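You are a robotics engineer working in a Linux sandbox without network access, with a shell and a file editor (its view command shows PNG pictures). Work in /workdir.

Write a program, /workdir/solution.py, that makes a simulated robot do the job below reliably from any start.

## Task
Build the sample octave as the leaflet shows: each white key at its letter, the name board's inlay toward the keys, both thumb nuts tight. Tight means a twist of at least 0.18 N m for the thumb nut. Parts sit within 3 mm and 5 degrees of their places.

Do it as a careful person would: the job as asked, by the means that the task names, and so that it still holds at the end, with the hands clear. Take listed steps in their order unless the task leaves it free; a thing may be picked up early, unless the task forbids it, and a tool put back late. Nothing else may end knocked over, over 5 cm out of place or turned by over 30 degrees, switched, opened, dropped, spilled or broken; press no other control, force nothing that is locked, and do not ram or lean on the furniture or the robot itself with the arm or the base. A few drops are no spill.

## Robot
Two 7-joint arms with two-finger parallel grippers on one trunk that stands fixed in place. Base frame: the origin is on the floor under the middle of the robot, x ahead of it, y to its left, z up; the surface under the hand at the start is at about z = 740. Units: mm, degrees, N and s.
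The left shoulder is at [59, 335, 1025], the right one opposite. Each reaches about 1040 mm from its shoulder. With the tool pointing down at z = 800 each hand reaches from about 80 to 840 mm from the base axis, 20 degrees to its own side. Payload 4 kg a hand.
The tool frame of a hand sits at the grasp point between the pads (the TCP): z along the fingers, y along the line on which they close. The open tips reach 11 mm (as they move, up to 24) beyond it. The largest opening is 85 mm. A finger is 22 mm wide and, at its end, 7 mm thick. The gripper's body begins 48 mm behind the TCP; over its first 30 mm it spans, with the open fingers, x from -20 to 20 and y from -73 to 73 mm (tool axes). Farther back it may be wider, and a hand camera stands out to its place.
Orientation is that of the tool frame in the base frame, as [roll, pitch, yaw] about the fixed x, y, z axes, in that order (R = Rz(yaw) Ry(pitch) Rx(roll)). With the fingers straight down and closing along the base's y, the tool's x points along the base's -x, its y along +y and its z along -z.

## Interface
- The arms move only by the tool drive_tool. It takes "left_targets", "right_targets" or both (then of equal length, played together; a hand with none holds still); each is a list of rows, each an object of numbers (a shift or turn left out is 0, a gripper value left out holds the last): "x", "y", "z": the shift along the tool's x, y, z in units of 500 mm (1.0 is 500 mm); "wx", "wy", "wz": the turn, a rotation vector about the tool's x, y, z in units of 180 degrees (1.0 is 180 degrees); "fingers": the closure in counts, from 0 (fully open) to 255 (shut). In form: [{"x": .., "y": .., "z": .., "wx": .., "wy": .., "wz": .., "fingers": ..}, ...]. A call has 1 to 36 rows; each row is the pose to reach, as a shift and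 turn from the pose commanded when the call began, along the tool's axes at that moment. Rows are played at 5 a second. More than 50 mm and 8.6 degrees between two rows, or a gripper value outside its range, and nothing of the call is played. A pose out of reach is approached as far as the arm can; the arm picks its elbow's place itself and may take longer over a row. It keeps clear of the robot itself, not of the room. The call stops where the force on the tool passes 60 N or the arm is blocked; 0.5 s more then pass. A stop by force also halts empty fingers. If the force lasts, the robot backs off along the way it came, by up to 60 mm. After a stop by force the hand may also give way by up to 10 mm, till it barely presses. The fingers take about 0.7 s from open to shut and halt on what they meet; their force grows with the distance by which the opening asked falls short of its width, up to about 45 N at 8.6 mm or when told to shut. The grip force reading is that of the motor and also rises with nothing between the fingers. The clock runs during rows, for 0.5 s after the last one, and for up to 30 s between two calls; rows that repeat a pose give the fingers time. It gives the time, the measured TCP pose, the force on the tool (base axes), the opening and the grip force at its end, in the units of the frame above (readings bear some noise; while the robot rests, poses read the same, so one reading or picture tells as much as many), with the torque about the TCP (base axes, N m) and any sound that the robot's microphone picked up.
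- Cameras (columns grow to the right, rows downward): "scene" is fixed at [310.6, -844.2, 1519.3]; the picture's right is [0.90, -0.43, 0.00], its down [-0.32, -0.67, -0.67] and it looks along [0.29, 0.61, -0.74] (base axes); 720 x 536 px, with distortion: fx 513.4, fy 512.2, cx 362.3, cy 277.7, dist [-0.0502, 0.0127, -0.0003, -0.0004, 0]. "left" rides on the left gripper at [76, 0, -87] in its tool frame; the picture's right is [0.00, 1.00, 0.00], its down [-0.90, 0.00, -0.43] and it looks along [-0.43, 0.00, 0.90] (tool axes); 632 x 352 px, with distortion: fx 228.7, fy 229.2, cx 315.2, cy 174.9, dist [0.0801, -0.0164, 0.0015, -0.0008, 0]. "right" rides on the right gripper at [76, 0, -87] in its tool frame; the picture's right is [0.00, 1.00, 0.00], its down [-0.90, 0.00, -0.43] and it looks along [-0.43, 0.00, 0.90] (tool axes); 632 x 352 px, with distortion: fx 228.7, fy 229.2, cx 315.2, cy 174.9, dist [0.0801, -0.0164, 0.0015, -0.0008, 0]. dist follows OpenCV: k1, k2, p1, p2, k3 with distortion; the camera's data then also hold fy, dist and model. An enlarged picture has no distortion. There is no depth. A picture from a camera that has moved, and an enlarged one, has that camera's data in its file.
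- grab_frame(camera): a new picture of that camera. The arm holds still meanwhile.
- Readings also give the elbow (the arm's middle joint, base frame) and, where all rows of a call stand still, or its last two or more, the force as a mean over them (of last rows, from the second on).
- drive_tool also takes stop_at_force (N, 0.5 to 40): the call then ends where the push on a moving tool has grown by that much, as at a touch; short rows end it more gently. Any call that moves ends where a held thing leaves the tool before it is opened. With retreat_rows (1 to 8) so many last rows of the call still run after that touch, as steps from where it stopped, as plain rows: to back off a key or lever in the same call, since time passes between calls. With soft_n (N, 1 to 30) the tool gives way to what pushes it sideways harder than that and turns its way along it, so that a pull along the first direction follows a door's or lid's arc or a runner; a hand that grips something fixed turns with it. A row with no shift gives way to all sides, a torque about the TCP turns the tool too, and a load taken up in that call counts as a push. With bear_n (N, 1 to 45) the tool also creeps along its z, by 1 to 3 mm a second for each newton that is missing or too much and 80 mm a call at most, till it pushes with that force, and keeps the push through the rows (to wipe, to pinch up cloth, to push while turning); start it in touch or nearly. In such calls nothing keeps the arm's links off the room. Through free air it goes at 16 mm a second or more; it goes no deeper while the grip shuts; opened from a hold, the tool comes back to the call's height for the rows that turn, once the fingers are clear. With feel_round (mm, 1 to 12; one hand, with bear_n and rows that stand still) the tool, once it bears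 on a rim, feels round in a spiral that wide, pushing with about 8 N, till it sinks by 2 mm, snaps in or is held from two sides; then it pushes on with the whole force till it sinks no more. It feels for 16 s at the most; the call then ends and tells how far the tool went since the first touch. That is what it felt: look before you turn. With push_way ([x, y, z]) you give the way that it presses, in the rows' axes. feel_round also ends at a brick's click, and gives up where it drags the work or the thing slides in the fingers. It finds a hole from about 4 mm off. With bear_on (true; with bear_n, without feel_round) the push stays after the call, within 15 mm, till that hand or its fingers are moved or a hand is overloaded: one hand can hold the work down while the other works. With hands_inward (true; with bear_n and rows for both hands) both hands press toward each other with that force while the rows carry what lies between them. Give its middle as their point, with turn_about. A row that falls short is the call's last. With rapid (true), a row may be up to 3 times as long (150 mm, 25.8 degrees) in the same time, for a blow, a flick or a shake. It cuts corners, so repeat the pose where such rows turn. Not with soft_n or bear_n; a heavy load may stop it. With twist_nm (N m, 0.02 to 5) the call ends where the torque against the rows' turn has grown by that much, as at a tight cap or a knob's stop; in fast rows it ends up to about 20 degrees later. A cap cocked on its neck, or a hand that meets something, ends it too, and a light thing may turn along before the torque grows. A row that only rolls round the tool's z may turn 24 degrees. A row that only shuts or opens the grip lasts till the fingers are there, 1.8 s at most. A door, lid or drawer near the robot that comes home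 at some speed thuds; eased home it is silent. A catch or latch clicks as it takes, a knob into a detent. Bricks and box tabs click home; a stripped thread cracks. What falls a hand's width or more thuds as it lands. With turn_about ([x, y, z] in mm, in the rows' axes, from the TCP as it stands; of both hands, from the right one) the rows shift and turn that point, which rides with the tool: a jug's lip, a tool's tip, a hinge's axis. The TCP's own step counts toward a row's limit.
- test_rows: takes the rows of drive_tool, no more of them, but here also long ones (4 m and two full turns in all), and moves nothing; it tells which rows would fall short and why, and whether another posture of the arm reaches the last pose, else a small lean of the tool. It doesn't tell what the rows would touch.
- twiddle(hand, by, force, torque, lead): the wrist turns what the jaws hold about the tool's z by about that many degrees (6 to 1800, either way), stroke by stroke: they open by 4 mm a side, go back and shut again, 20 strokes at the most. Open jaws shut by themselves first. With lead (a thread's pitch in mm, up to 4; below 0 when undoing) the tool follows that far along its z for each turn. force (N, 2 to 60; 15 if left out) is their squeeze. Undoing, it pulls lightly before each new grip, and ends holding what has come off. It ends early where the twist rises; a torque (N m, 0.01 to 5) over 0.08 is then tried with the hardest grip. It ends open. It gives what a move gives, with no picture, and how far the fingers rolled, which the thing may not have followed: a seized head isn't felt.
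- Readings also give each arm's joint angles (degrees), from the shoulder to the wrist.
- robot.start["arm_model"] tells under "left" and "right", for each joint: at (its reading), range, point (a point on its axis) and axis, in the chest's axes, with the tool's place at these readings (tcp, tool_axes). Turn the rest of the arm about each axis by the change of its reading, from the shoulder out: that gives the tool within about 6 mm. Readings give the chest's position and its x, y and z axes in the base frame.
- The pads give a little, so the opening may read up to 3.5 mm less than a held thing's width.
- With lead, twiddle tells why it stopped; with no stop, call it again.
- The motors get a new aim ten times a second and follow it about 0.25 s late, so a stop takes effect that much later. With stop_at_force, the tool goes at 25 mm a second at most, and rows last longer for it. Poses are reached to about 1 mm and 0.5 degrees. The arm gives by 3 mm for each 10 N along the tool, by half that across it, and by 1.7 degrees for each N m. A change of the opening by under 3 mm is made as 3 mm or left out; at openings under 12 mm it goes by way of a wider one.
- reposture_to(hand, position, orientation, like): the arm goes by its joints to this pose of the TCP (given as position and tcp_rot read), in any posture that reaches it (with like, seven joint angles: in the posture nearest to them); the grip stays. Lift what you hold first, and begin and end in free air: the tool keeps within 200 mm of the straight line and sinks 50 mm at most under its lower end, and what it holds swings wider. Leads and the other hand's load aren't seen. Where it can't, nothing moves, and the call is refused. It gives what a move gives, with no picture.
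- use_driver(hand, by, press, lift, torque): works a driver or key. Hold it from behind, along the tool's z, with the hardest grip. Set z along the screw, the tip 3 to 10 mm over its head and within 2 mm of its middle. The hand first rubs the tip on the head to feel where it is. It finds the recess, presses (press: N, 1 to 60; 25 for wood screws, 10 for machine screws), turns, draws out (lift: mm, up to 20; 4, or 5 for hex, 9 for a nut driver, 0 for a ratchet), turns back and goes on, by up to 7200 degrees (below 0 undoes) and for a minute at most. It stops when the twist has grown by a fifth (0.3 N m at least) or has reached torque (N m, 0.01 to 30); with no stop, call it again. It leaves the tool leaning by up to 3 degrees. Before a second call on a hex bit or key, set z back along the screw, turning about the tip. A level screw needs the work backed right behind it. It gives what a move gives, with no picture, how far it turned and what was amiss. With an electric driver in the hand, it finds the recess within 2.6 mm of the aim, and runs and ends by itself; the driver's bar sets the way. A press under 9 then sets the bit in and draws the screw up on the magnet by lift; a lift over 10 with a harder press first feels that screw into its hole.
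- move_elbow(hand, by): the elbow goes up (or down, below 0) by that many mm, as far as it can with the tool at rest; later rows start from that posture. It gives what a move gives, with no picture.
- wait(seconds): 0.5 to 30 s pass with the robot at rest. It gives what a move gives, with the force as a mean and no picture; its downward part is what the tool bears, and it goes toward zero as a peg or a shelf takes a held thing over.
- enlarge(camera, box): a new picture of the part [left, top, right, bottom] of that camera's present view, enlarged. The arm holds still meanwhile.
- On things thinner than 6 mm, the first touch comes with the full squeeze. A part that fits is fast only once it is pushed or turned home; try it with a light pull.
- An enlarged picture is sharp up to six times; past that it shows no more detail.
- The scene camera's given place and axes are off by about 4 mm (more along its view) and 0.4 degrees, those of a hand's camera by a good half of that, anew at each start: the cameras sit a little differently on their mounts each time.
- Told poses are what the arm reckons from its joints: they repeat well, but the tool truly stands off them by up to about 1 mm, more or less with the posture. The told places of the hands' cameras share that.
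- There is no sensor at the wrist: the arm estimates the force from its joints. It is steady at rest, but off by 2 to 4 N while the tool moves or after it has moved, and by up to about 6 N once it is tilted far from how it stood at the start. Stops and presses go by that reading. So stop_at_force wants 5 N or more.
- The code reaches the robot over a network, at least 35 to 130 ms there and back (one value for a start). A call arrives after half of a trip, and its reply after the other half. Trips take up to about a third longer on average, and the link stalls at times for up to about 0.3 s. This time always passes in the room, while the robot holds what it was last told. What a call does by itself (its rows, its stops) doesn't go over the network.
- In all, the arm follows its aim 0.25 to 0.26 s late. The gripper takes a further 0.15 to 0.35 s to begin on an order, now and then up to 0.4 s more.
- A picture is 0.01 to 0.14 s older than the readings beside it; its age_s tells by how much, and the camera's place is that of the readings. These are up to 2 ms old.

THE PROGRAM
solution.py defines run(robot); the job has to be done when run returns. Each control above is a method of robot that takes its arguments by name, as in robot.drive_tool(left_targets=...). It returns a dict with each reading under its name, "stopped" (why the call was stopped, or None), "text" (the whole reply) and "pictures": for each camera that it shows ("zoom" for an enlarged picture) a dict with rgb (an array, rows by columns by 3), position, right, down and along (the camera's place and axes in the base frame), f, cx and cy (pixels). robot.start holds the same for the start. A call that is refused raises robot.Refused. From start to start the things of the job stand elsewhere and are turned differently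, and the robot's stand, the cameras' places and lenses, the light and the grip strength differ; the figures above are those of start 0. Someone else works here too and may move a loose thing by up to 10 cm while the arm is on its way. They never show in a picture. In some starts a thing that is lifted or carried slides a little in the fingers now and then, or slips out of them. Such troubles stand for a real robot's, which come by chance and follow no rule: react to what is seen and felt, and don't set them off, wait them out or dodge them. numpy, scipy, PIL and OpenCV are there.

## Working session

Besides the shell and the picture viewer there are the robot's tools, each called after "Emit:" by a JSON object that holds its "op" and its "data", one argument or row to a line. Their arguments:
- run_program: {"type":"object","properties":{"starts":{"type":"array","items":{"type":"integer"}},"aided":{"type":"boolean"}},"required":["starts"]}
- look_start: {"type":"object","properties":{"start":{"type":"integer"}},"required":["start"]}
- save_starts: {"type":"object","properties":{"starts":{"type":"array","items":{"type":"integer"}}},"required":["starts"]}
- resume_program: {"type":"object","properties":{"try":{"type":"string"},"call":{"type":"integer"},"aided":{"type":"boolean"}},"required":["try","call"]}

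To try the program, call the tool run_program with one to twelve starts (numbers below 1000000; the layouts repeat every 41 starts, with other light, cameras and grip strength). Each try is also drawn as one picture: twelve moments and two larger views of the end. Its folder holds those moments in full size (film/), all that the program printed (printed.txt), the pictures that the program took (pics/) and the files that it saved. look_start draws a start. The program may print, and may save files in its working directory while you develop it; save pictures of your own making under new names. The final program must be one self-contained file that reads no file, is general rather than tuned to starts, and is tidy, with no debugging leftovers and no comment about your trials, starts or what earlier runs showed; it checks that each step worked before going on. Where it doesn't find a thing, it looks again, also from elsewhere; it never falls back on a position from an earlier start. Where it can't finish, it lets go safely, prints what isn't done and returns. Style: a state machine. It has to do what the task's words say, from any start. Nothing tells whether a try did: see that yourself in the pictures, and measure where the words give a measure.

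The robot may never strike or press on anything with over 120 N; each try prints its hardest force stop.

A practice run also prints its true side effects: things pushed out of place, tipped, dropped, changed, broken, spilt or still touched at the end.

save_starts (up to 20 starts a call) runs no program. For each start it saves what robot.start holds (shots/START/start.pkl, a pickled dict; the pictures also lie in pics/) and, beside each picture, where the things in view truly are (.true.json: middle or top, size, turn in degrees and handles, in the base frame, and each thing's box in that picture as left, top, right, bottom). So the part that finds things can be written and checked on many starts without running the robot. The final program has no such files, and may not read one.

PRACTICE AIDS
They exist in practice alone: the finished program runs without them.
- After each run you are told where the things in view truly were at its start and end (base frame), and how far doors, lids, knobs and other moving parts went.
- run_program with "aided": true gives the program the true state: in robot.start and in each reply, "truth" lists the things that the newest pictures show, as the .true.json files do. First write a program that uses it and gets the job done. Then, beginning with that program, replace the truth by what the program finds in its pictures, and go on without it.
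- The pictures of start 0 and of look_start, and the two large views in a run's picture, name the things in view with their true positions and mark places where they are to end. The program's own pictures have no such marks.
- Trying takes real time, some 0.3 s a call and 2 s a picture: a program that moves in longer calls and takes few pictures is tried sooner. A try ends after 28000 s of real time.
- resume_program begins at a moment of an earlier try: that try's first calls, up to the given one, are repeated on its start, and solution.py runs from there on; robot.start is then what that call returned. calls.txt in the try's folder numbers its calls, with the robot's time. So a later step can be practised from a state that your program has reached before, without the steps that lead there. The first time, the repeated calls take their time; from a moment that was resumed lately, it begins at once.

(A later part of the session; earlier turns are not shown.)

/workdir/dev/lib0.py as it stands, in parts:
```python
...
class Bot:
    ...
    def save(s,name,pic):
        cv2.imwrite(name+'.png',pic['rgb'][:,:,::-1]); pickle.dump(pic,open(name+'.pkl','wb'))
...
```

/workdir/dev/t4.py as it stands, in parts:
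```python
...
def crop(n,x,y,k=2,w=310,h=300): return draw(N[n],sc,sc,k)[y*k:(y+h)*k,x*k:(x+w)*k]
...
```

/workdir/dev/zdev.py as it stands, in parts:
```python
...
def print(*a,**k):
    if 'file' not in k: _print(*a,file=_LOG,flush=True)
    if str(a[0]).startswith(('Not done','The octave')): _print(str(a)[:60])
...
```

```bash
cd /workdir && for s in 30 31 32 33 34 35 36 37 38 39; do echo "== $s"; ls runs/038_start$s/pics/*.png | sort -t/ -k4 -n | tail -8 | xargs -n1 basename | tr '\n' ' '; echo; tail -3 runs/038_start$s/calls.txt | cut -c1-200; done; sed -n 1,400p src/i_job.py
```

```text
== 30
537_zoom.png 543_zoom.png 545_zoom.png 549_zoom.png 552_zoom.png 555_zoom.png 557_zoom.png 563_zoom.png 
511 1196.3 s drive_tool
512 1196.4 s enlarge
513 1201.7 s drive_tool
== 31
1462_zoom.png 1468_zoom.png 1470_zoom.png 1473_zoom.png 1476_zoom.png 1479_zoom.png 1481_zoom.png 1487_zoom.png 
1426 2596.2 s drive_tool
1427 2596.3 s enlarge
1428 2601.4 s drive_tool
== 32
599_zoom.png 605_zoom.png 607_zoom.png 610_zoom.png 613_zoom.png 616_zoom.png 618_zoom.png 624_zoom.png 
570 1314.5 s drive_tool
571 1314.5 s enlarge
572 1319.3 s drive_tool
== 33
560_zoom.png 566_zoom.png 569_zoom.png 572_zoom.png 576_zoom.png 578_zoom.png 580_zoom.png 586_zoom.png 
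532 1266.5 s drive_tool
533 1266.7 s enlarge
534 1272.3 s drive_tool
== 34
483_zoom.png 490_zoom.png 494_zoom.png 497_zoom.png 500_zoom.png 502_zoom.png 504_zoom.png 510_zoom.png 
459 1157.8 s drive_tool
460 1157.9 s enlarge
461 1163.0 s drive_tool
== 35
729_zoom.png 735_zoom.png 738_zoom.png 741_zoom.png 744_zoom.png 746_zoom.png 748_zoom.png 754_zoom.png 
699 1463.2 s drive_tool
700 1463.2 s enlarge
701 1468.0 s drive_tool
== 36
486_zoom.png 492_zoom.png 495_zoom.png 499_zoom.png 502_zoom.png 505_zoom.png 507_zoom.png 513_zoom.png 
461 1131.2 s drive_tool
462 1131.2 s enlarge
463 1136.2 s drive_tool
== 37
544_zoom.png 550_zoom.png 553_zoom.png 556_zoom.png 559_zoom.png 561_zoom.png 564_zoom.png 570_zoom.png 
519 1197.2 s drive_tool
520 1197.3 s enlarge
521 1202.0 s drive_tool
== 38
481_zoom.png 488_zoom.png 492_zoom.png 495_zoom.png 498_zoom.png 500_zoom.png 502_zoom.png 508_zoom.png 
457 1146.0 s drive_tool
458 1146.2 s enlarge
459 1151.2 s drive_tool
== 39
943_zoom.png 949_zoom.png 953_zoom.png 956_zoom.png 959_zoom.png 963_zoom.png 965_zoom.png 971_zoom.png 
913 1777.4 s drive_tool
914 1777.5 s enlarge
915 1782.6 s drive_tool


# --------------------------------------------------------------------------------------- job

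class State(Enum):
    UNFOLD = auto()
    CALIBRATE = auto()
    SURVEY = auto()
    CHOOSE = auto()
    APPROACH = auto()
    GRIP = auto()
    DRAW = auto()
    LIFT = auto()
    CARRY = auto()
    TUMBLE = auto()
    HAND_OVER = auto()
    AIM = auto()
    LOWER = auto()
    THREAD = auto()
    SCREW = auto()
    RELEASE = auto()
    CHECK = auto()
    RECOVER = auto()
    FINISH = auto()
    DONE = auto()


PAD_VIEWS = ((500, 330), (540, 420), (580, 240))
SURVEY_ROWS = ((760, 42), (660, 25), (560, 12), (480, -6))
SURVEY_COLUMNS = {"left": (540, 370, 200, 30), "right": (-140, -310, -480, -650)}
SURVEY_SHIFTS = (0, 55, -55)
MOST_TRIES, MOST_SURVEYS, MOST_SEARCHES = 20, 30, 3
NUT_TORQUE, NUT_PITCH, LEAST_NUT_TURNS, MOST_TWIDDLES = 0.3, 1.0, 3.5, 7
NUT_NUDGES = ((0, 0), (0, 0), (0, 1.5), (0, -1.5), (1.5, 0), (-1.5, 0))
SEATED = 6.5
MOST_MISSES = 2
DRAG_FORCE = 12


class Job:
    """The state machine: each state is a method that returns the next state."""

    def __init__(self, robot):
        self.arms, self.bench = Arms(robot), Bench()
        self.planner = Planner(self.bench)
        self.transfer = None
        self.hold = None
        self.likeness = None
        self.target = None
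        self.troubled = None
        self.in_doubt = False
        self.misses = 0
        self.surveys = 0
        self.searches = 0

    def run(self, state=State.UNFOLD):
        while state is not State.DONE:
            try:
                state = getattr(self, state.name.lower())()
            except Trouble as trouble:
                print(f"{state.name.lower()}: {trouble}")
                state = State.FINISH if state is State.RECOVER else State.RECOVER

    # ---- helpers

    def go(self, hand, end, opening):
        """Takes an empty hand to a pose, over whatever is in the way."""
        wide = max(opening, self.arms.opening(hand))
        self.arms.move(hand, *self.planner.route(hand, self.arms.tool(hand), end, wide), end, opening=opening)

    def rest(self, hand):
        if np.linalg.norm((self.arms.tool(hand) - rest_pose(hand))[:3, 3]) > 30:
            self.go(hand, rest_pose(hand), 85)
        if self.arms.wound_up(hand):
            self.arms.unfold(hand)

    def rise(self, hand):
        """Lifts an empty hand off its work; where the wrist can't follow, it stands the hand up as well."""
        tool = self.arms.tool(hand)
        try:
            self.arms.move(hand, *(lifted(hand, tool, height) for height in (HOVER, 2 * HOVER)), pace=0.4)
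        except Trouble:
            standing = pose(tool[:3, 3]) @ attitude(heading(hand, tool)[0], 10)
            self.arms.move(hand, lifted(hand, standing, 2 * HOVER), pace=0.4)

    def look_over_table(self, shift):
        """Pictures of the whole table, both hands moving abreast."""
        views = []
        for row, (x, tilt) in enumerate(SURVEY_ROWS):
            for column in (0, 1, 2, 3) if row % 2 == 0 else (3, 2, 1, 0):
                routes = {}
                for hand in HANDS:
                    tool = attitude(0, tilt)
                    tool[:3, 3] = (x, SURVEY_COLUMNS[hand][column] + shift, 1120) - tool[:3, :3] @ CAMERA_PLACE
                    routes[hand] = [tool]
                self.arms.travel(routes, opening=85)
                views += [self.arms.look(hand, FAR_VIEW) for hand in HANDS]
        return views

    def find_frame_in(self, view, *scene):
        """The frame's pose as this view shows it, errors of the view included."""
        frame = self.bench.frame
        seen = Body(frame.shape, frame.pose)
        scene = [*self.bench.bodies(frame, self.transfer.part), *scene]
        sweep(seen, [view], scene, {0: (6, 1.5), 1: (6, 1.5), 5: (1.5, 0.75)}, (170, 0, 0))
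        if fit([seen], [view], scene, (3, 3, 1, 0.1, 0.1, 1), pivot=(170, 0, DECK)) < SHOWS_WELL:
            raise Trouble("the frame is not where it was")
        frame.pose = grounded(seen.pose)
        return seen.pose

    def measure_hold(self, view):
        """Finds where the part lies in the fingers; it may have slid, and a key's tail may have sunk."""
        part = self.transfer.part
        if self.likeness is not None:
            hold, shown = self.likeness.find(view)
            if shown < (0.36 if part.kind in (NATURAL, SHARP) else 0.15):
                raise Trouble(f"the {part.name} doesn't show in the hand as it was gripped")
            self.hold = hold
        return Body(part.shape, view.tool @ inverse(self.hold))

    def confirm(self, view, extent):
        """Fits the part to be taken; the more often a survey has found it, the less has to show."""
        part = self.transfer.part
        trials = [Body(part.shape, part.pose) for _ in range(2)]
        shown = [settle(body, [view], self.bench.bodies(part), reach) for body, reach in zip(trials, (0, extent))]
        if max(shown) < max(SHOWS_WELL - 0.05 * (part.tries - 1), 0.15):
            raise Trouble(f"the {part.name} is not where it was")
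        part.pose = trials[np.argmax(shown)].pose

    def holding(self):
        part, grip = self.transfer[:2]
        return abs(self.arms.opening(grip.hand) - part.kind.width) < 3.5

    def check_grip(self):
        if not self.holding():
            raise Trouble(f"the {self.transfer.part.name} left the fingers")

    def go_onward(self, hold):
        """From here on the fallen part counts as being in its better lie, and belongs at its new place."""
        part, onward = self.transfer.part, self.transfer.onward
        part.lay(part.better_lie().turn)
        part.pose = onward.target.copy()
        self.transfer, self.hold, self.likeness = onward, hold, None

    def withdraw(self, grip):
        """Takes a hand off the part that the other hand holds."""
        self.arms.set_fingers(grip.hand, grip.opening)
        self.arms.move(grip.hand, backed_off(self.arms.tool(grip.hand)), pace=0.4)
        self.rest(grip.hand)

    def retry(self, hover, most):
        """Backs off to aim again, unless the part has missed its place too often."""
        self.misses += 1
        self.arms.move(self.transfer.grip.hand, hover, pace=0.3)
        if self.misses >= most:
            raise Trouble(f"the {self.transfer.part.name} doesn't go home")
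        return State.AIM

    # ---- states

    def unfold(self):
        for hand in reversed(HANDS):
            self.arms.unfold(hand)
        return State.CALIBRATE

    def calibrate(self):
        """Learns how each camera sits on its hand, from the finger pads in its picture."""
        for hand in HANDS:
            for x, y in PAD_VIEWS:
                self.arms.move(hand, pose((x, y * SIDE[hand], 1030)) @ attitude(0, 15), opening=85)
                if align_camera(self.arms.look(hand)):
                    break
        return State.SURVEY

    def survey(self):
        self.surveys += 1
        if self.surveys > MOST_SURVEYS:
            return State.FINISH
        views = self.look_over_table(SURVEY_SHIFTS[(self.surveys - 1) % len(SURVEY_SHIFTS)])
        for camera in self.arms.cameras.values():
            camera.gain = colour_gain([view for view in views if view.camera is camera])
        uncharted = self.bench.room is None
        self.searches += 1
        if not self.bench.find_frame(views):
            return State.SURVEY if self.searches < MOST_SEARCHES else State.FINISH
        if uncharted:
            fit([self.bench.frame], views, [], ON_TABLE, cameras=list(self.arms.cameras.values()))
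            self.bench.find_frame(views)
        self.bench.find_parts(self.troubled)
        loose = self.bench.loose()
        complete = len(loose) == len(self.bench.to_do) or any(part.propped for part in loose)
        return State.CHOOSE if complete or self.searches >= MOST_SEARCHES else State.SURVEY

    def choose(self):
        if not self.bench.to_do or self.bench.to_do[0].tries >= MOST_TRIES:
            return State.FINISH
        part = first(part for part in self.bench.loose() if part.propped) or self.bench.to_do[0]
        if part.pose is None:
            return State.SURVEY if self.searches < MOST_SEARCHES else State.FINISH
        frame = self.bench.frame
        self.transfer = None if self.bench.built or frame.tries >= MOST_TRIES else self.planner.frame_transfer()
        (frame if self.transfer else self.bench.to_do[0]).tries += 1
        self.transfer = self.transfer or self.planner.next_transfer(part)
        if self.transfer is None:
            print(f"choose: there is no way to take the {part.name}")
            return State.SURVEY if self.searches < MOST_SEARCHES else State.FINISH
        self.misses, self.searches, self.in_doubt = 0, 0, part.propped
        return State.APPROACH

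    def approach(self):
        """Hovers over the part and makes sure that it and its neighbours are where they were."""
        part, grip = self.transfer[:2]
        for hand in HANDS:
            if hand != grip.hand or self.arms.wound_up(hand) or self.arms.tool(hand)[2, 2] > -0.8:
                self.rest(hand)
        self.go(grip.hand, part.pose @ raised(grip.tool, HOVER), grip.opening)
        view = self.arms.look(grip.hand)
        self.confirm(view, 6)
        return State.CHOOSE if part.kind is NATURAL and self.bench.reread(part, view) else State.GRIP

    def grip(self):
        part, grip = self.transfer[:2]
        if self.arms.feel(grip.hand, part.pose @ grip.tool, 8) > 2.5:
            part.bumps += 1
            raise Trouble(f"the hand met something on its way to the {part.name}")
        self.arms.set_fingers(grip.hand, 0)
        if self.transfer.drawn and (not grip.opening or self.arms.opening(grip.hand) > part.kind.width - 3.5):
            return State.DRAW
        if not self.holding():
            raise Trouble(f"the fingers did not close on the {part.name}")
        view = self.arms.look(grip.hand)
        self.confirm(view, 2)
        self.likeness = Likeness(part, view, part.kind.width)
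        self.hold = self.likeness.hold
        return State.LIFT

    def draw(self):
        """Slides the frame, or a part that can't be lifted, over the table; shut fingers press on its top."""
        part, grip, target = self.transfer[:3]
        start = self.arms.tool(grip.hand)
        poses = way(grip.hand, start, target @ inverse(part.pose) @ start, 0.25)
        if grip.opening:
            self.arms.drive({grip.hand: poses})
        else:
            self.arms.drive({grip.hand: [start] * 5 + poses}, bear_n=DRAG_FORCE)
        drawn = self.arms.tool(grip.hand) @ inverse(start) @ part.pose
        part.pose = upright(*drawn[:2, 3], part.pose[2, 3], yaw_of(drawn))
        if part is not self.bench.frame:
            return State.RECOVER
        self.arms.set_fingers(grip.hand, grip.opening)
        self.arms.move(grip.hand, lifted(grip.hand, self.arms.tool(grip.hand), 110), pace=0.6)
        self.find_frame_in(self.arms.look(grip.hand))
        return State.CHOOSE

    def hover_over(self, target):
        """The tool's pose with the part just clear of all that lies round its target."""
        part, obstacles = self.transfer.part, self.bench.boxes(self.transfer.part)
        heights = np.arange(110, 9, -2.0)
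        clear = [clearance(Body(part.shape, raised(target, height)).boxes(), obstacles) > 6.5 for height in heights]
        return raised(target @ self.hold, heights[max(np.argmin([*clear, False]) - 1, 0)])

    def route_from(self, start):
        part, grip, target = self.transfer[:3]
        return self.planner.route(grip.hand, start, self.hover_over(target), part.kind.width, part, self.hold)

    def lift(self):
        """Raises the part straight up, and sees how it hangs before it passes over anything."""
        hand = self.transfer.grip.hand
        start = raised(self.arms.tool(hand), 20)
        top = self.route_from(start)[0]
        self.arms.move(hand, start, pace=0.25)
        self.arms.move(hand, top, pace=0.7)
        self.measure_hold(self.arms.look(hand))
        return State.CARRY

    def carry(self):
        hand = self.transfer.grip.hand
        self.arms.move(hand, *self.route_from(self.arms.tool(hand)), pace=0.7)
        self.check_grip()
        if self.transfer.onward is None:
            return State.AIM
        return State.TUMBLE if self.transfer.part.is_nut else State.HAND_OVER

    def tumble(self):
        """The hand keeps its grip on a fallen nut, and leans over the other way as it carries on."""
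        self.go_onward(self.transfer.onward.grip.tool @ inverse(self.transfer.grip.tool) @ self.hold)
        return State.CARRY

    def hand_over(self):
        """The other hand takes a long fallen part from the side that belongs on top."""
        part, grip = self.transfer[:2]
        second, better = self.transfer.onward.grip, part.better_lie()
        held = self.measure_hold(self.arms.look(grip.hand))
        goal = held.pose @ part.own @ inverse(better.own) @ second.tool
        self.go(second.hand, backed_off(goal), second.opening)
        if self.arms.feel(second.hand, goal, 8) < 2.5:
            self.arms.set_fingers(second.hand, 0)
        if abs(self.arms.opening(second.hand) - better.kind.width) > 3.5:
            self.withdraw(second)
            raise Trouble(f"the {second.hand} hand did not get the {part.name}")
        self.go_onward(second.tool)
        self.in_doubt = True
        self.withdraw(grip)
        return State.CARRY

    def aim(self):
        """Measures the held part and the frame in one picture, and lines the part up."""
        part, grip, target, seat = self.transfer[:4]
        for _ in range(3):
            view, tool = self.arms.look(grip.hand), self.arms.tool(grip.hand)
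            held = self.measure_hold(view)
            if seat is not None:
                target = self.find_frame_in(view, held) @ seat
            self.target = target @ self.hold
            hover = self.hover_over(target)
            self.arms.move(grip.hand, hover, pace=0.4)
            change = inverse(tool) @ hover
            if np.linalg.norm(change[:3, 3]) < 6 and np.linalg.norm(turn_of(change)) < 1.5:
                break
        return State.THREAD if part.kind is NUT and seat is not None else State.LOWER

    def lower(self):
        grip, _, seat, release = self.transfer[1:5]
        start = self.arms.tool(grip.hand)
        short = self.arms.feel(grip.hand, raised(self.target, release - (0 if release else 2)), 8)
        self.check_grip()
        return State.RELEASE if short < (9 if seat is None else 5) else self.retry(start, MOST_MISSES)

    def thread(self):
        """Starts the nut on its stud, and tries it with a light pull before the fingers open."""
        hand = self.transfer.grip.hand
        start = self.arms.tool(hand)
        self.arms.feel(hand, upright(*NUT_NUDGES[self.misses], 0) @ self.target, 6)
        turned = self.arms.tool(hand) @ inverse(self.hold) @ upright(0, 0, -1.5, -120) @ self.hold
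        self.arms.move(hand, turned)
        short = -self.arms.feel(hand, raised(turned, 12), 8)
        self.check_grip()
        return State.SCREW if short > 6 else self.retry(start, len(NUT_NUDGES))

    def screw(self):
        """Runs the nut down its stud; one that is tight too soon sits askew and is run off again."""
        part, grip = self.transfer[:2]
        rolled = 0.0
        for _ in range(MOST_TWIDDLES):
            reply = self.arms.call("twiddle", hand=grip.hand, by=1500, force=20, torque=NUT_TORQUE, lead=NUT_PITCH)
            rolled += abs(reply["fingers rolled"])
            if "rose to the torque" in reply["text"] or "nothing" in reply["text"]:
                break
        if "rose to the torque" not in reply["text"]:
            raise Trouble(f"the {part.name} doesn't get tight")
        if rolled > 360 * LEAST_NUT_TURNS:
            print(f"The {part.name} is tight at {NUT_TORQUE} N m, after {rolled / 360:.1f} turns.")
            return State.RELEASE
        self.arms.call("twiddle", hand=grip.hand, by=-min(rolled + 480, 1800), force=45, lead=-NUT_PITCH)
        self.arms.set_fingers(grip.hand, 0)
        raise Trouble(f"the {part.name} got tight too soon")

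    def release(self):
        part, grip, target, seat = self.transfer[:4]
        self.arms.set_fingers(grip.hand, grip.opening if seat is None else part.kind.width + 4)
        self.hold, part.pose = None, target if seat is None else self.bench.frame.pose @ seat
        self.arms.move(grip.hand, raised(self.arms.tool(grip.hand), HOVER), pace=0.4)
        if seat is not None:
            return State.CHECK
        return State.RECOVER if self.in_doubt else State.CHOOSE

    def check(self):
        """Looks at the part from the side, where a part that sits too high shows out of line."""
        part, grip, _, seat = self.transfer[:4]
        middle = moved(part.pose, part.shape.middle)
        corners, shown = np.vstack([part.shape.low, part.shape.high]), 0.0
        yaw = 0 if part.kind is NUT else heading(grip.hand, part.pose @ grip.tool)[0]
        tools = (viewpoint(grip.hand, middle, 230, yaw, roll * SIDE[grip.hand]) for roll in (-24, 24, -12, 12, 0))
        for tool in [tool for tool in tools if tool is not None][:3]:
            self.go(grip.hand, tool, 85)
            view = self.arms.look(grip.hand)
            part.pose = place = self.find_frame_in(view, part) @ seat
            sweep(part, [view], self.bench.bodies(), {2: (14, 1.5), 4: (4, 0.5)})
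            shown = fit([part], [view], self.bench.bodies(), (1, 0.2, 4, 0.2, 2, 0.1))
            error = np.linalg.norm(moved(part.pose, corners) - moved(place, corners), axis=1).max()
            if shown > SHOWS_WELL and error < SEATED:
                if part.kind is BOARD and inlay_side(part, [view], self.bench.bodies()) < -0.2:
                    part.pose = place @ upright(0, 0, 0, 180)
                else:
                    self.bench.build_on(part, seat)
                return State.CHOOSE
        if shown < SHOWS_WELL:
            raise Trouble(f"the {part.name} doesn't show in its place")
        print(f"check: the {part.name} is {error:.0f} mm off its seat")
        return State.CHOOSE

    def recover(self):
        """Puts back what the hand still holds, failing that sets it down, and gets the hand clear."""
        if self.transfer is None:
            return State.SURVEY
        part, grip = self.transfer[:2]
        if self.hold is not None and self.holding():
            if self.transfer.target is not part.pose:
                self.transfer, self.misses, self.in_doubt = Transfer(part, grip, part.pose), 0, True
                return State.CARRY
```

```bash
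cd /workdir && python3 - <<'E'
from PIL import Image, ImageDraw
import glob,os
ims=[]
for s in range(30,40):
    fs=sorted(glob.glob(f'runs/038_start{s}/pics/*.png'), key=lambda f:int(os.path.basename(f).split('_')[0]))
    im=Image.open(fs[-1]).convert('RGB'); print(s,fs[-1],im.size)
    im=im.resize((800,int(800*im.size[1]/im.size[0])))
    ImageDraw.Draw(im).text((5,5),str(s),fill=(255,255,0))
    ims.append(im)
h=ims[0].size[1]
for k,(a,b) in enumerate(((0,4),(4,8),(8,10))):
    M=Image.new('RGB',(1600,h*((b-a+1)//2)))
    for i,im in enumerate(ims[a:b]): M.paste(im,(800*(i%2),h*(i//2)))
    M.save(f'/tmp/end{k}.png')
E
sed -n 400,460p src/i_job.py
```

```text
30 runs/038_start30/pics/563_zoom.png (632, 351)
31 runs/038_start31/pics/1487_zoom.png (632, 351)
32 runs/038_start32/pics/624_zoom.png (632, 351)
33 runs/038_start33/pics/586_zoom.png (632, 351)
34 runs/038_start34/pics/510_zoom.png (632, 351)
35 runs/038_start35/pics/754_zoom.png (632, 351)
36 runs/038_start36/pics/513_zoom.png (632, 351)
37 runs/038_start37/pics/570_zoom.png (632, 351)
38 runs/038_start38/pics/508_zoom.png (632, 351)
39 runs/038_start39/pics/971_zoom.png (632, 351)
                return State.CARRY
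            tool = self.arms.tool(grip.hand)
            self.arms.feel(grip.hand, raised(tool, (part.pose @ grip.tool - tool)[2, 3]), 8)
        if self.hold is not None:
            part.pose = grounded(self.arms.tool(grip.hand) @ inverse(self.hold))
        self.hold, self.troubled = None, part
        self.arms.set_fingers(grip.hand, max(grip.opening, self.arms.opening(grip.hand)))
        self.rise(grip.hand)
        self.rest(grip.hand)
        self.transfer = None
        return State.SURVEY

    def finish(self):
        for hand in HANDS if self.bench.frame.pose is not None else ():
            try:
                self.rest(hand)
            except Trouble as trouble:
                print(f"finish: {trouble}")
        if self.bench.to_do:
            print("Not done:", ", ".join(part.name for part in self.bench.to_do))
        else:
            print("The octave is built.")
        return State.DONE


def run(robot):
    Job(robot).run()
```

View /tmp/end0.png

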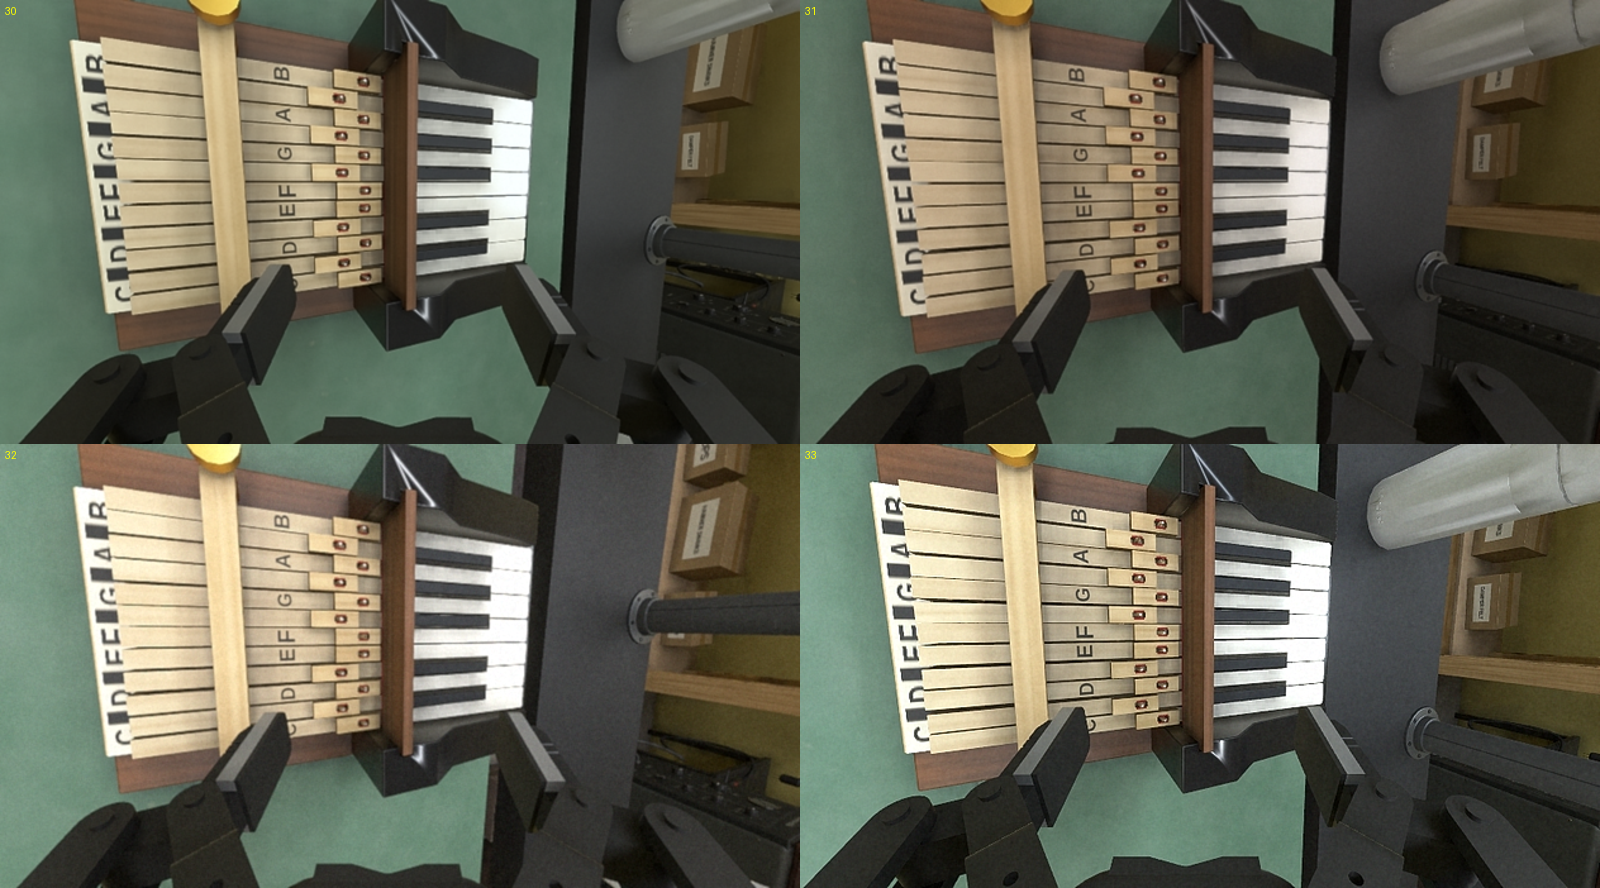

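View /tmp/end1.png

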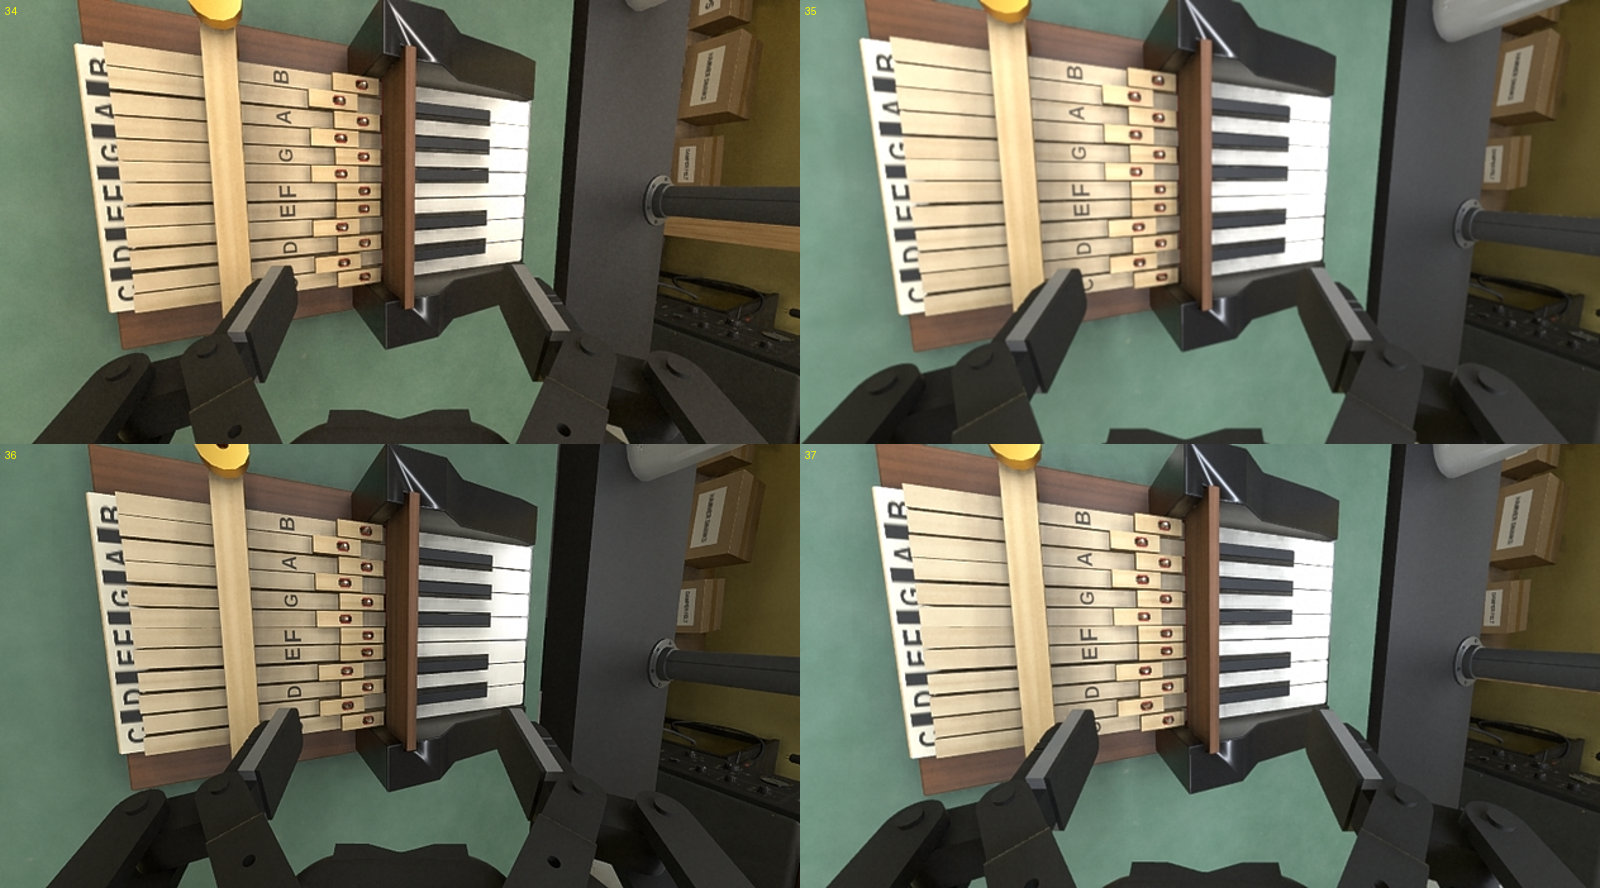

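View /tmp/end2.png

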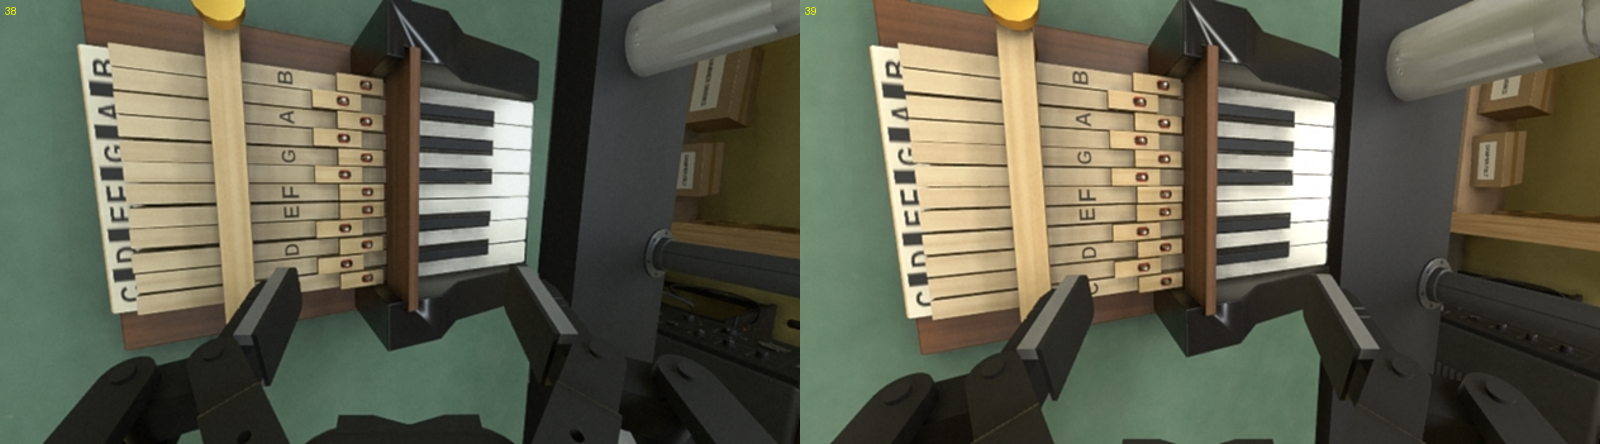

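```bash
cd /workdir && python3 - <<'E'
from PIL import Image, ImageDraw
import glob,os
# end views
M=Image.new('RGB',(1800,5*281))
for i,s in enumerate(range(30,40)):
    im=Image.open(f'runs/038_start{s}/film.png').convert('RGB').crop((0,600,1280,1000)).resize((900,281))
    ImageDraw.Draw(im).text((5,5),str(s),fill=(255,255,0))
    M.paste(im,(900*(i%2),281*(i//2)))
M.save('/tmp/ends.png')
s=30
fs=sorted(glob.glob(f'runs/038_start{s}/pics/*.png'), key=lambda f:int(os.path.basename(f).split('_')[0]))[-9:]
M=Image.new('RGB',(632*3,351*3))
for i,f in enumerate(fs):
    im=Image.open(f).convert('RGB').resize((632,351)); ImageDraw.Draw(im).text((5,5),os.path.basename(f),fill=(255,255,0))
    M.paste(im,(632*(i%3),351*(i//3)))
M.save('/tmp/last30.png')
E
```

```text
(no output)
```

View /tmp/ends.png

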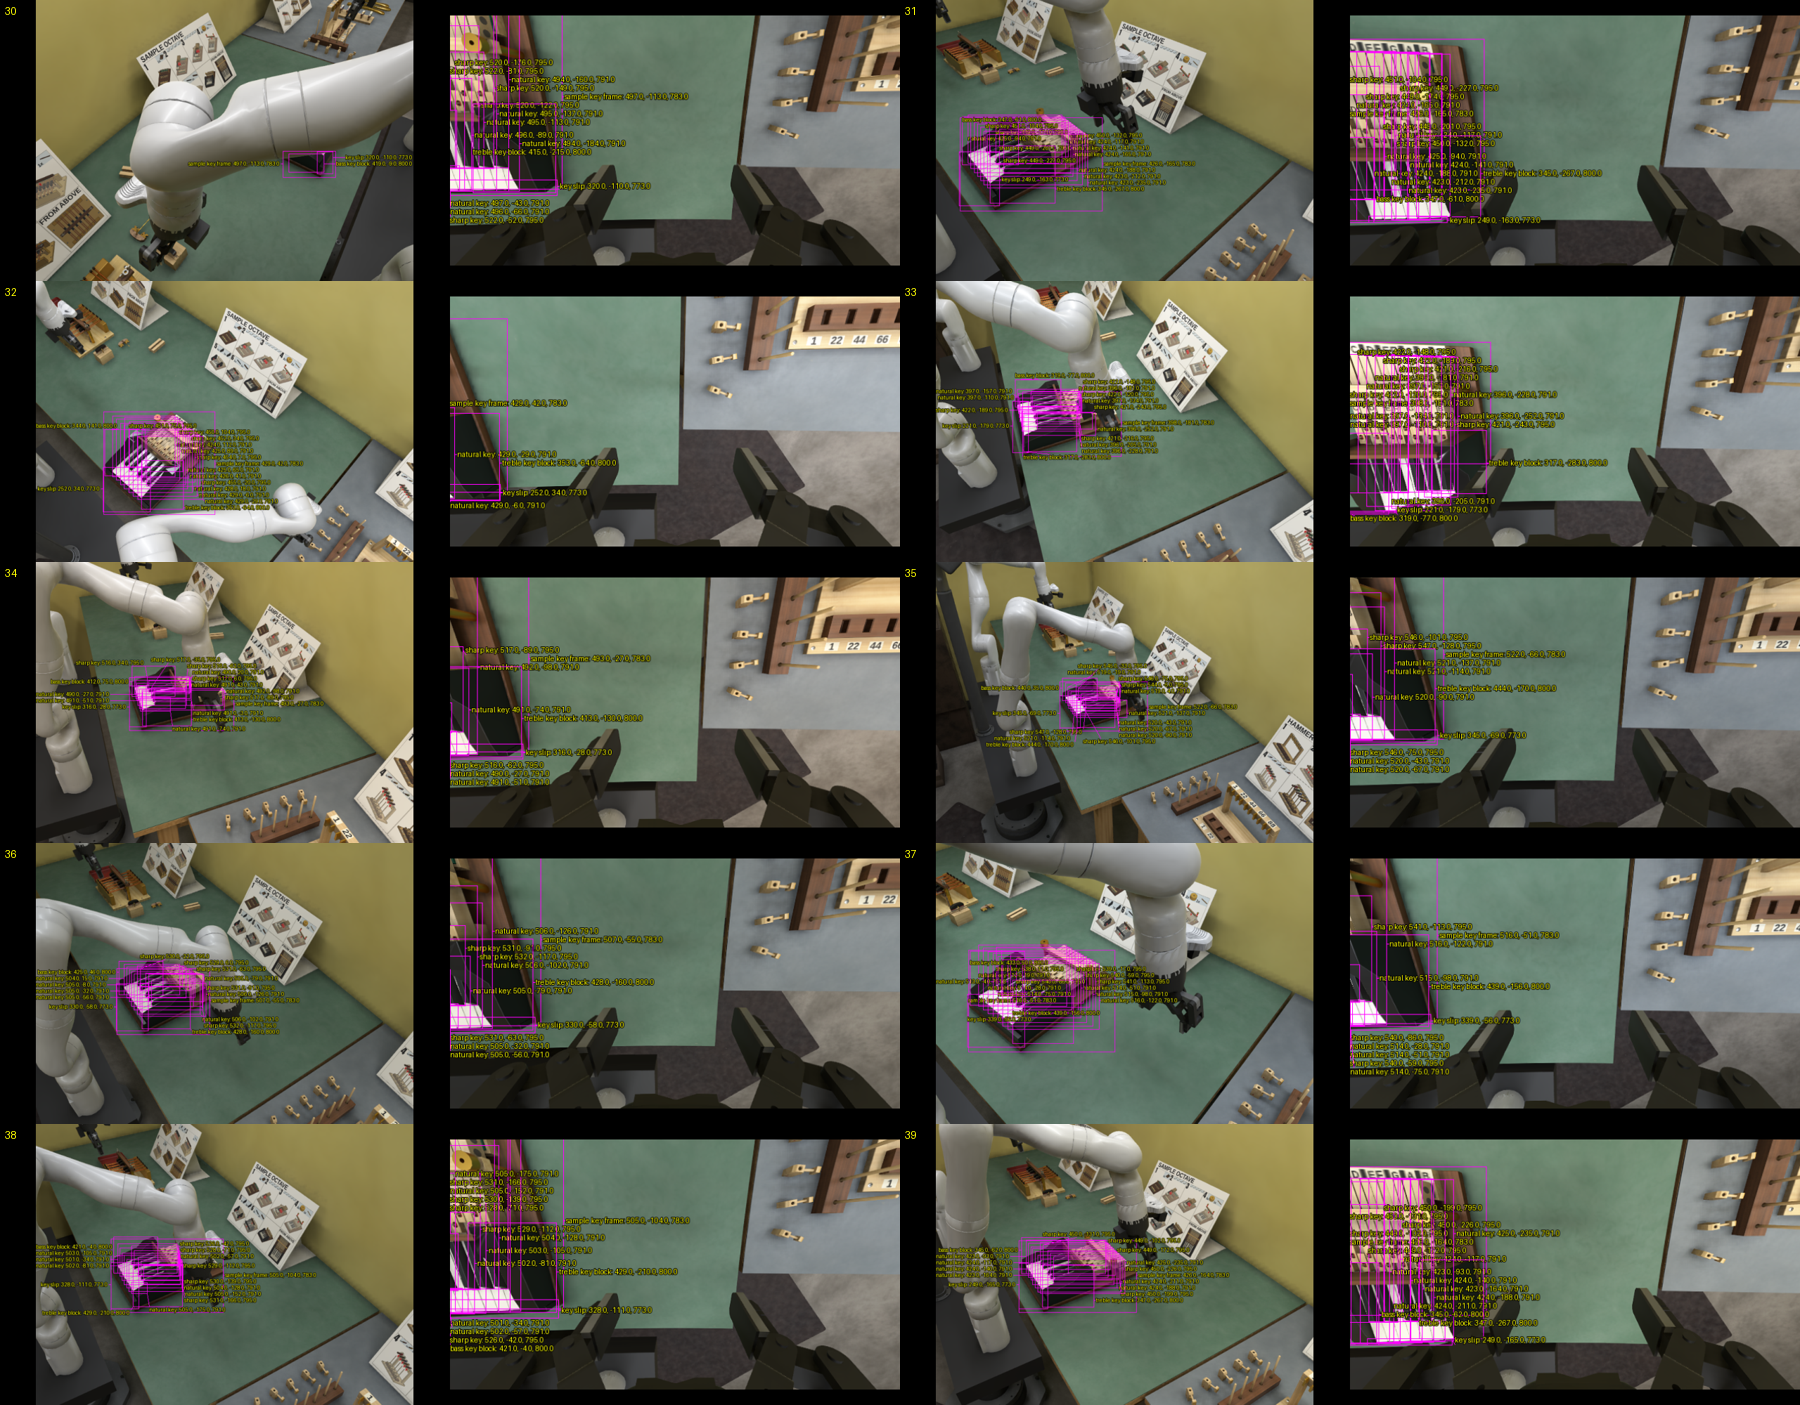

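View /tmp/last30.png

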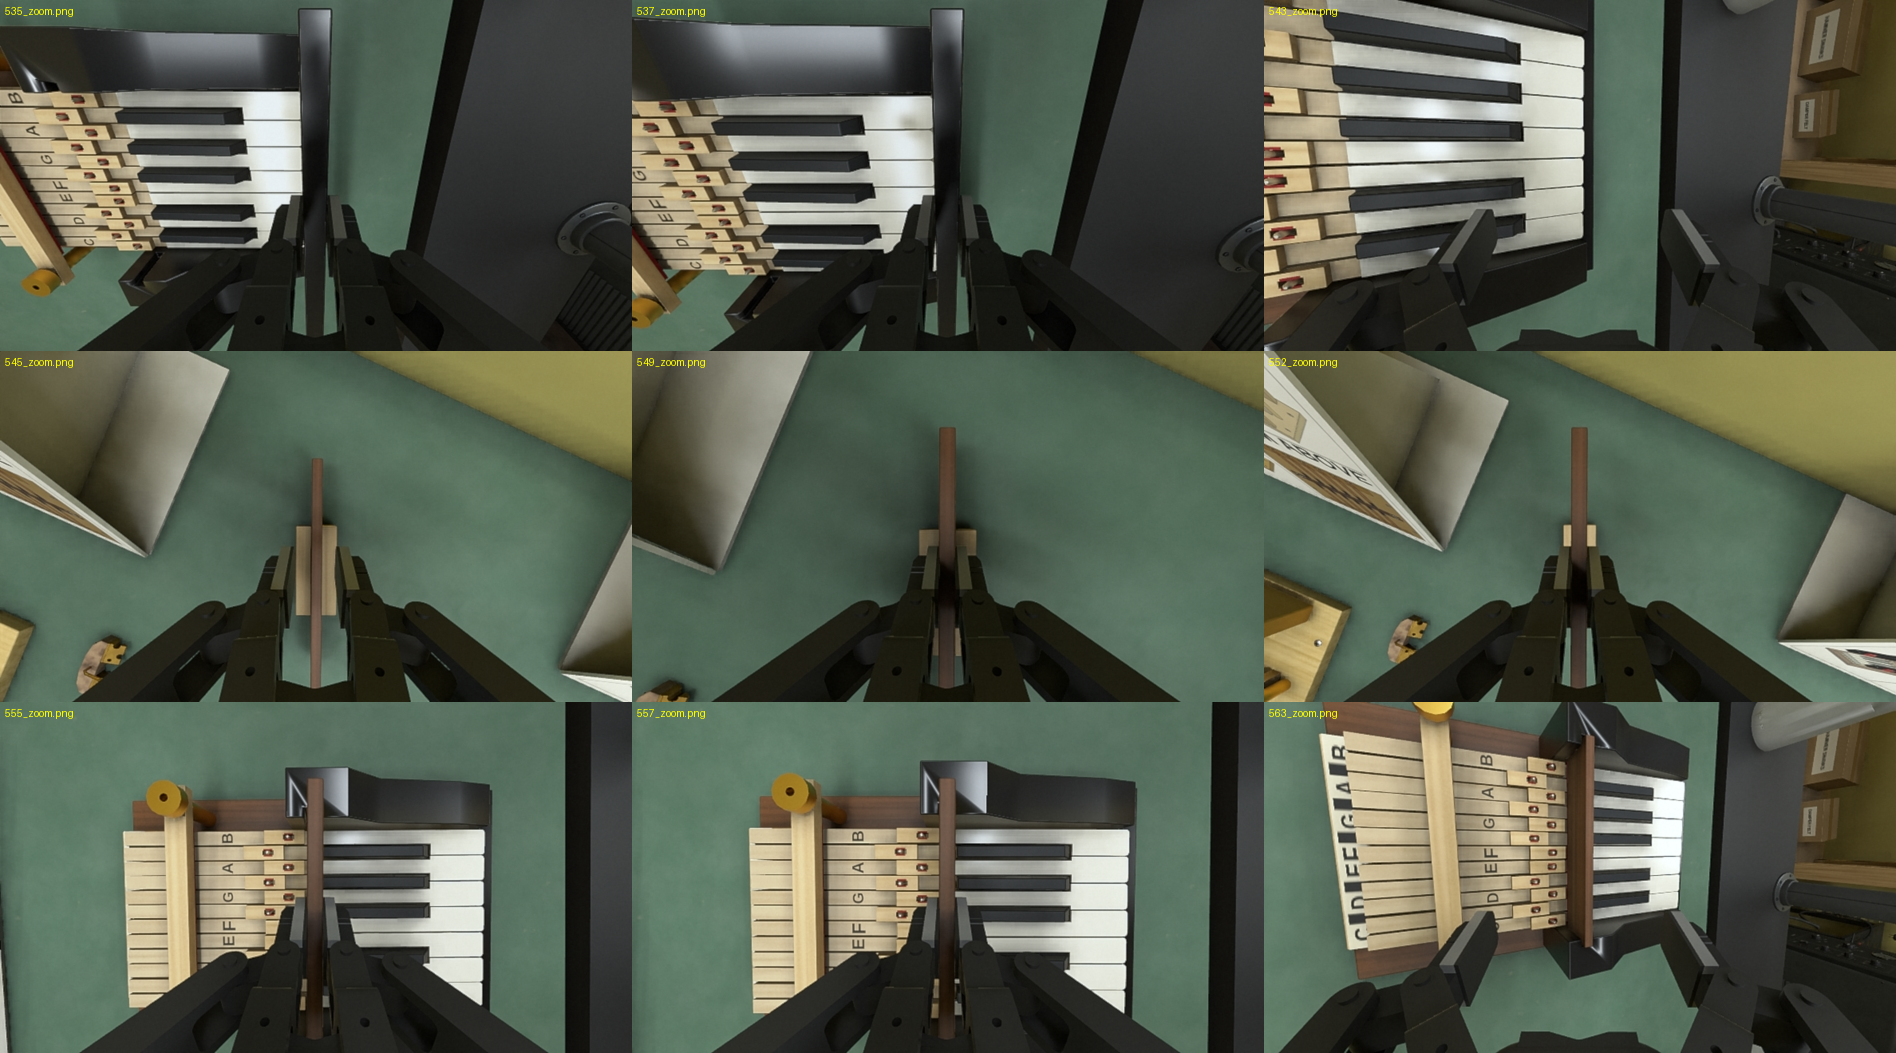

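```bash
cd /workdir && python3 - <<'E'
from PIL import Image, ImageDraw
import glob,os
centres={31:(185,310),32:(215,340),33:(220,250),34:(250,265),35:(310,265),36:(240,290),37:(205,275),38:(215,275),39:(230,265),30:(500,290)}
M=Image.new('RGB',(5*390,2*390))
for i,s in enumerate(range(30,40)):
    f=sorted(glob.glob(f'runs/038_start{s}/film/*.png'))[-1]
    im=Image.open(f).convert('RGB'); 
    if i==0: print(im.size)
    cx,cy=centres[s]
    c=im.crop((cx-100,cy-100,cx+100,cy+100)).resize((390,390),Image.LANCZOS)
    ImageDraw.Draw(c).text((5,5),str(s),fill=(255,255,0))
    M.paste(c,(390*(i%5),390*(i//5)))
M.save('/tmp/inlay.png')
E
```

```text
(640, 400)
```

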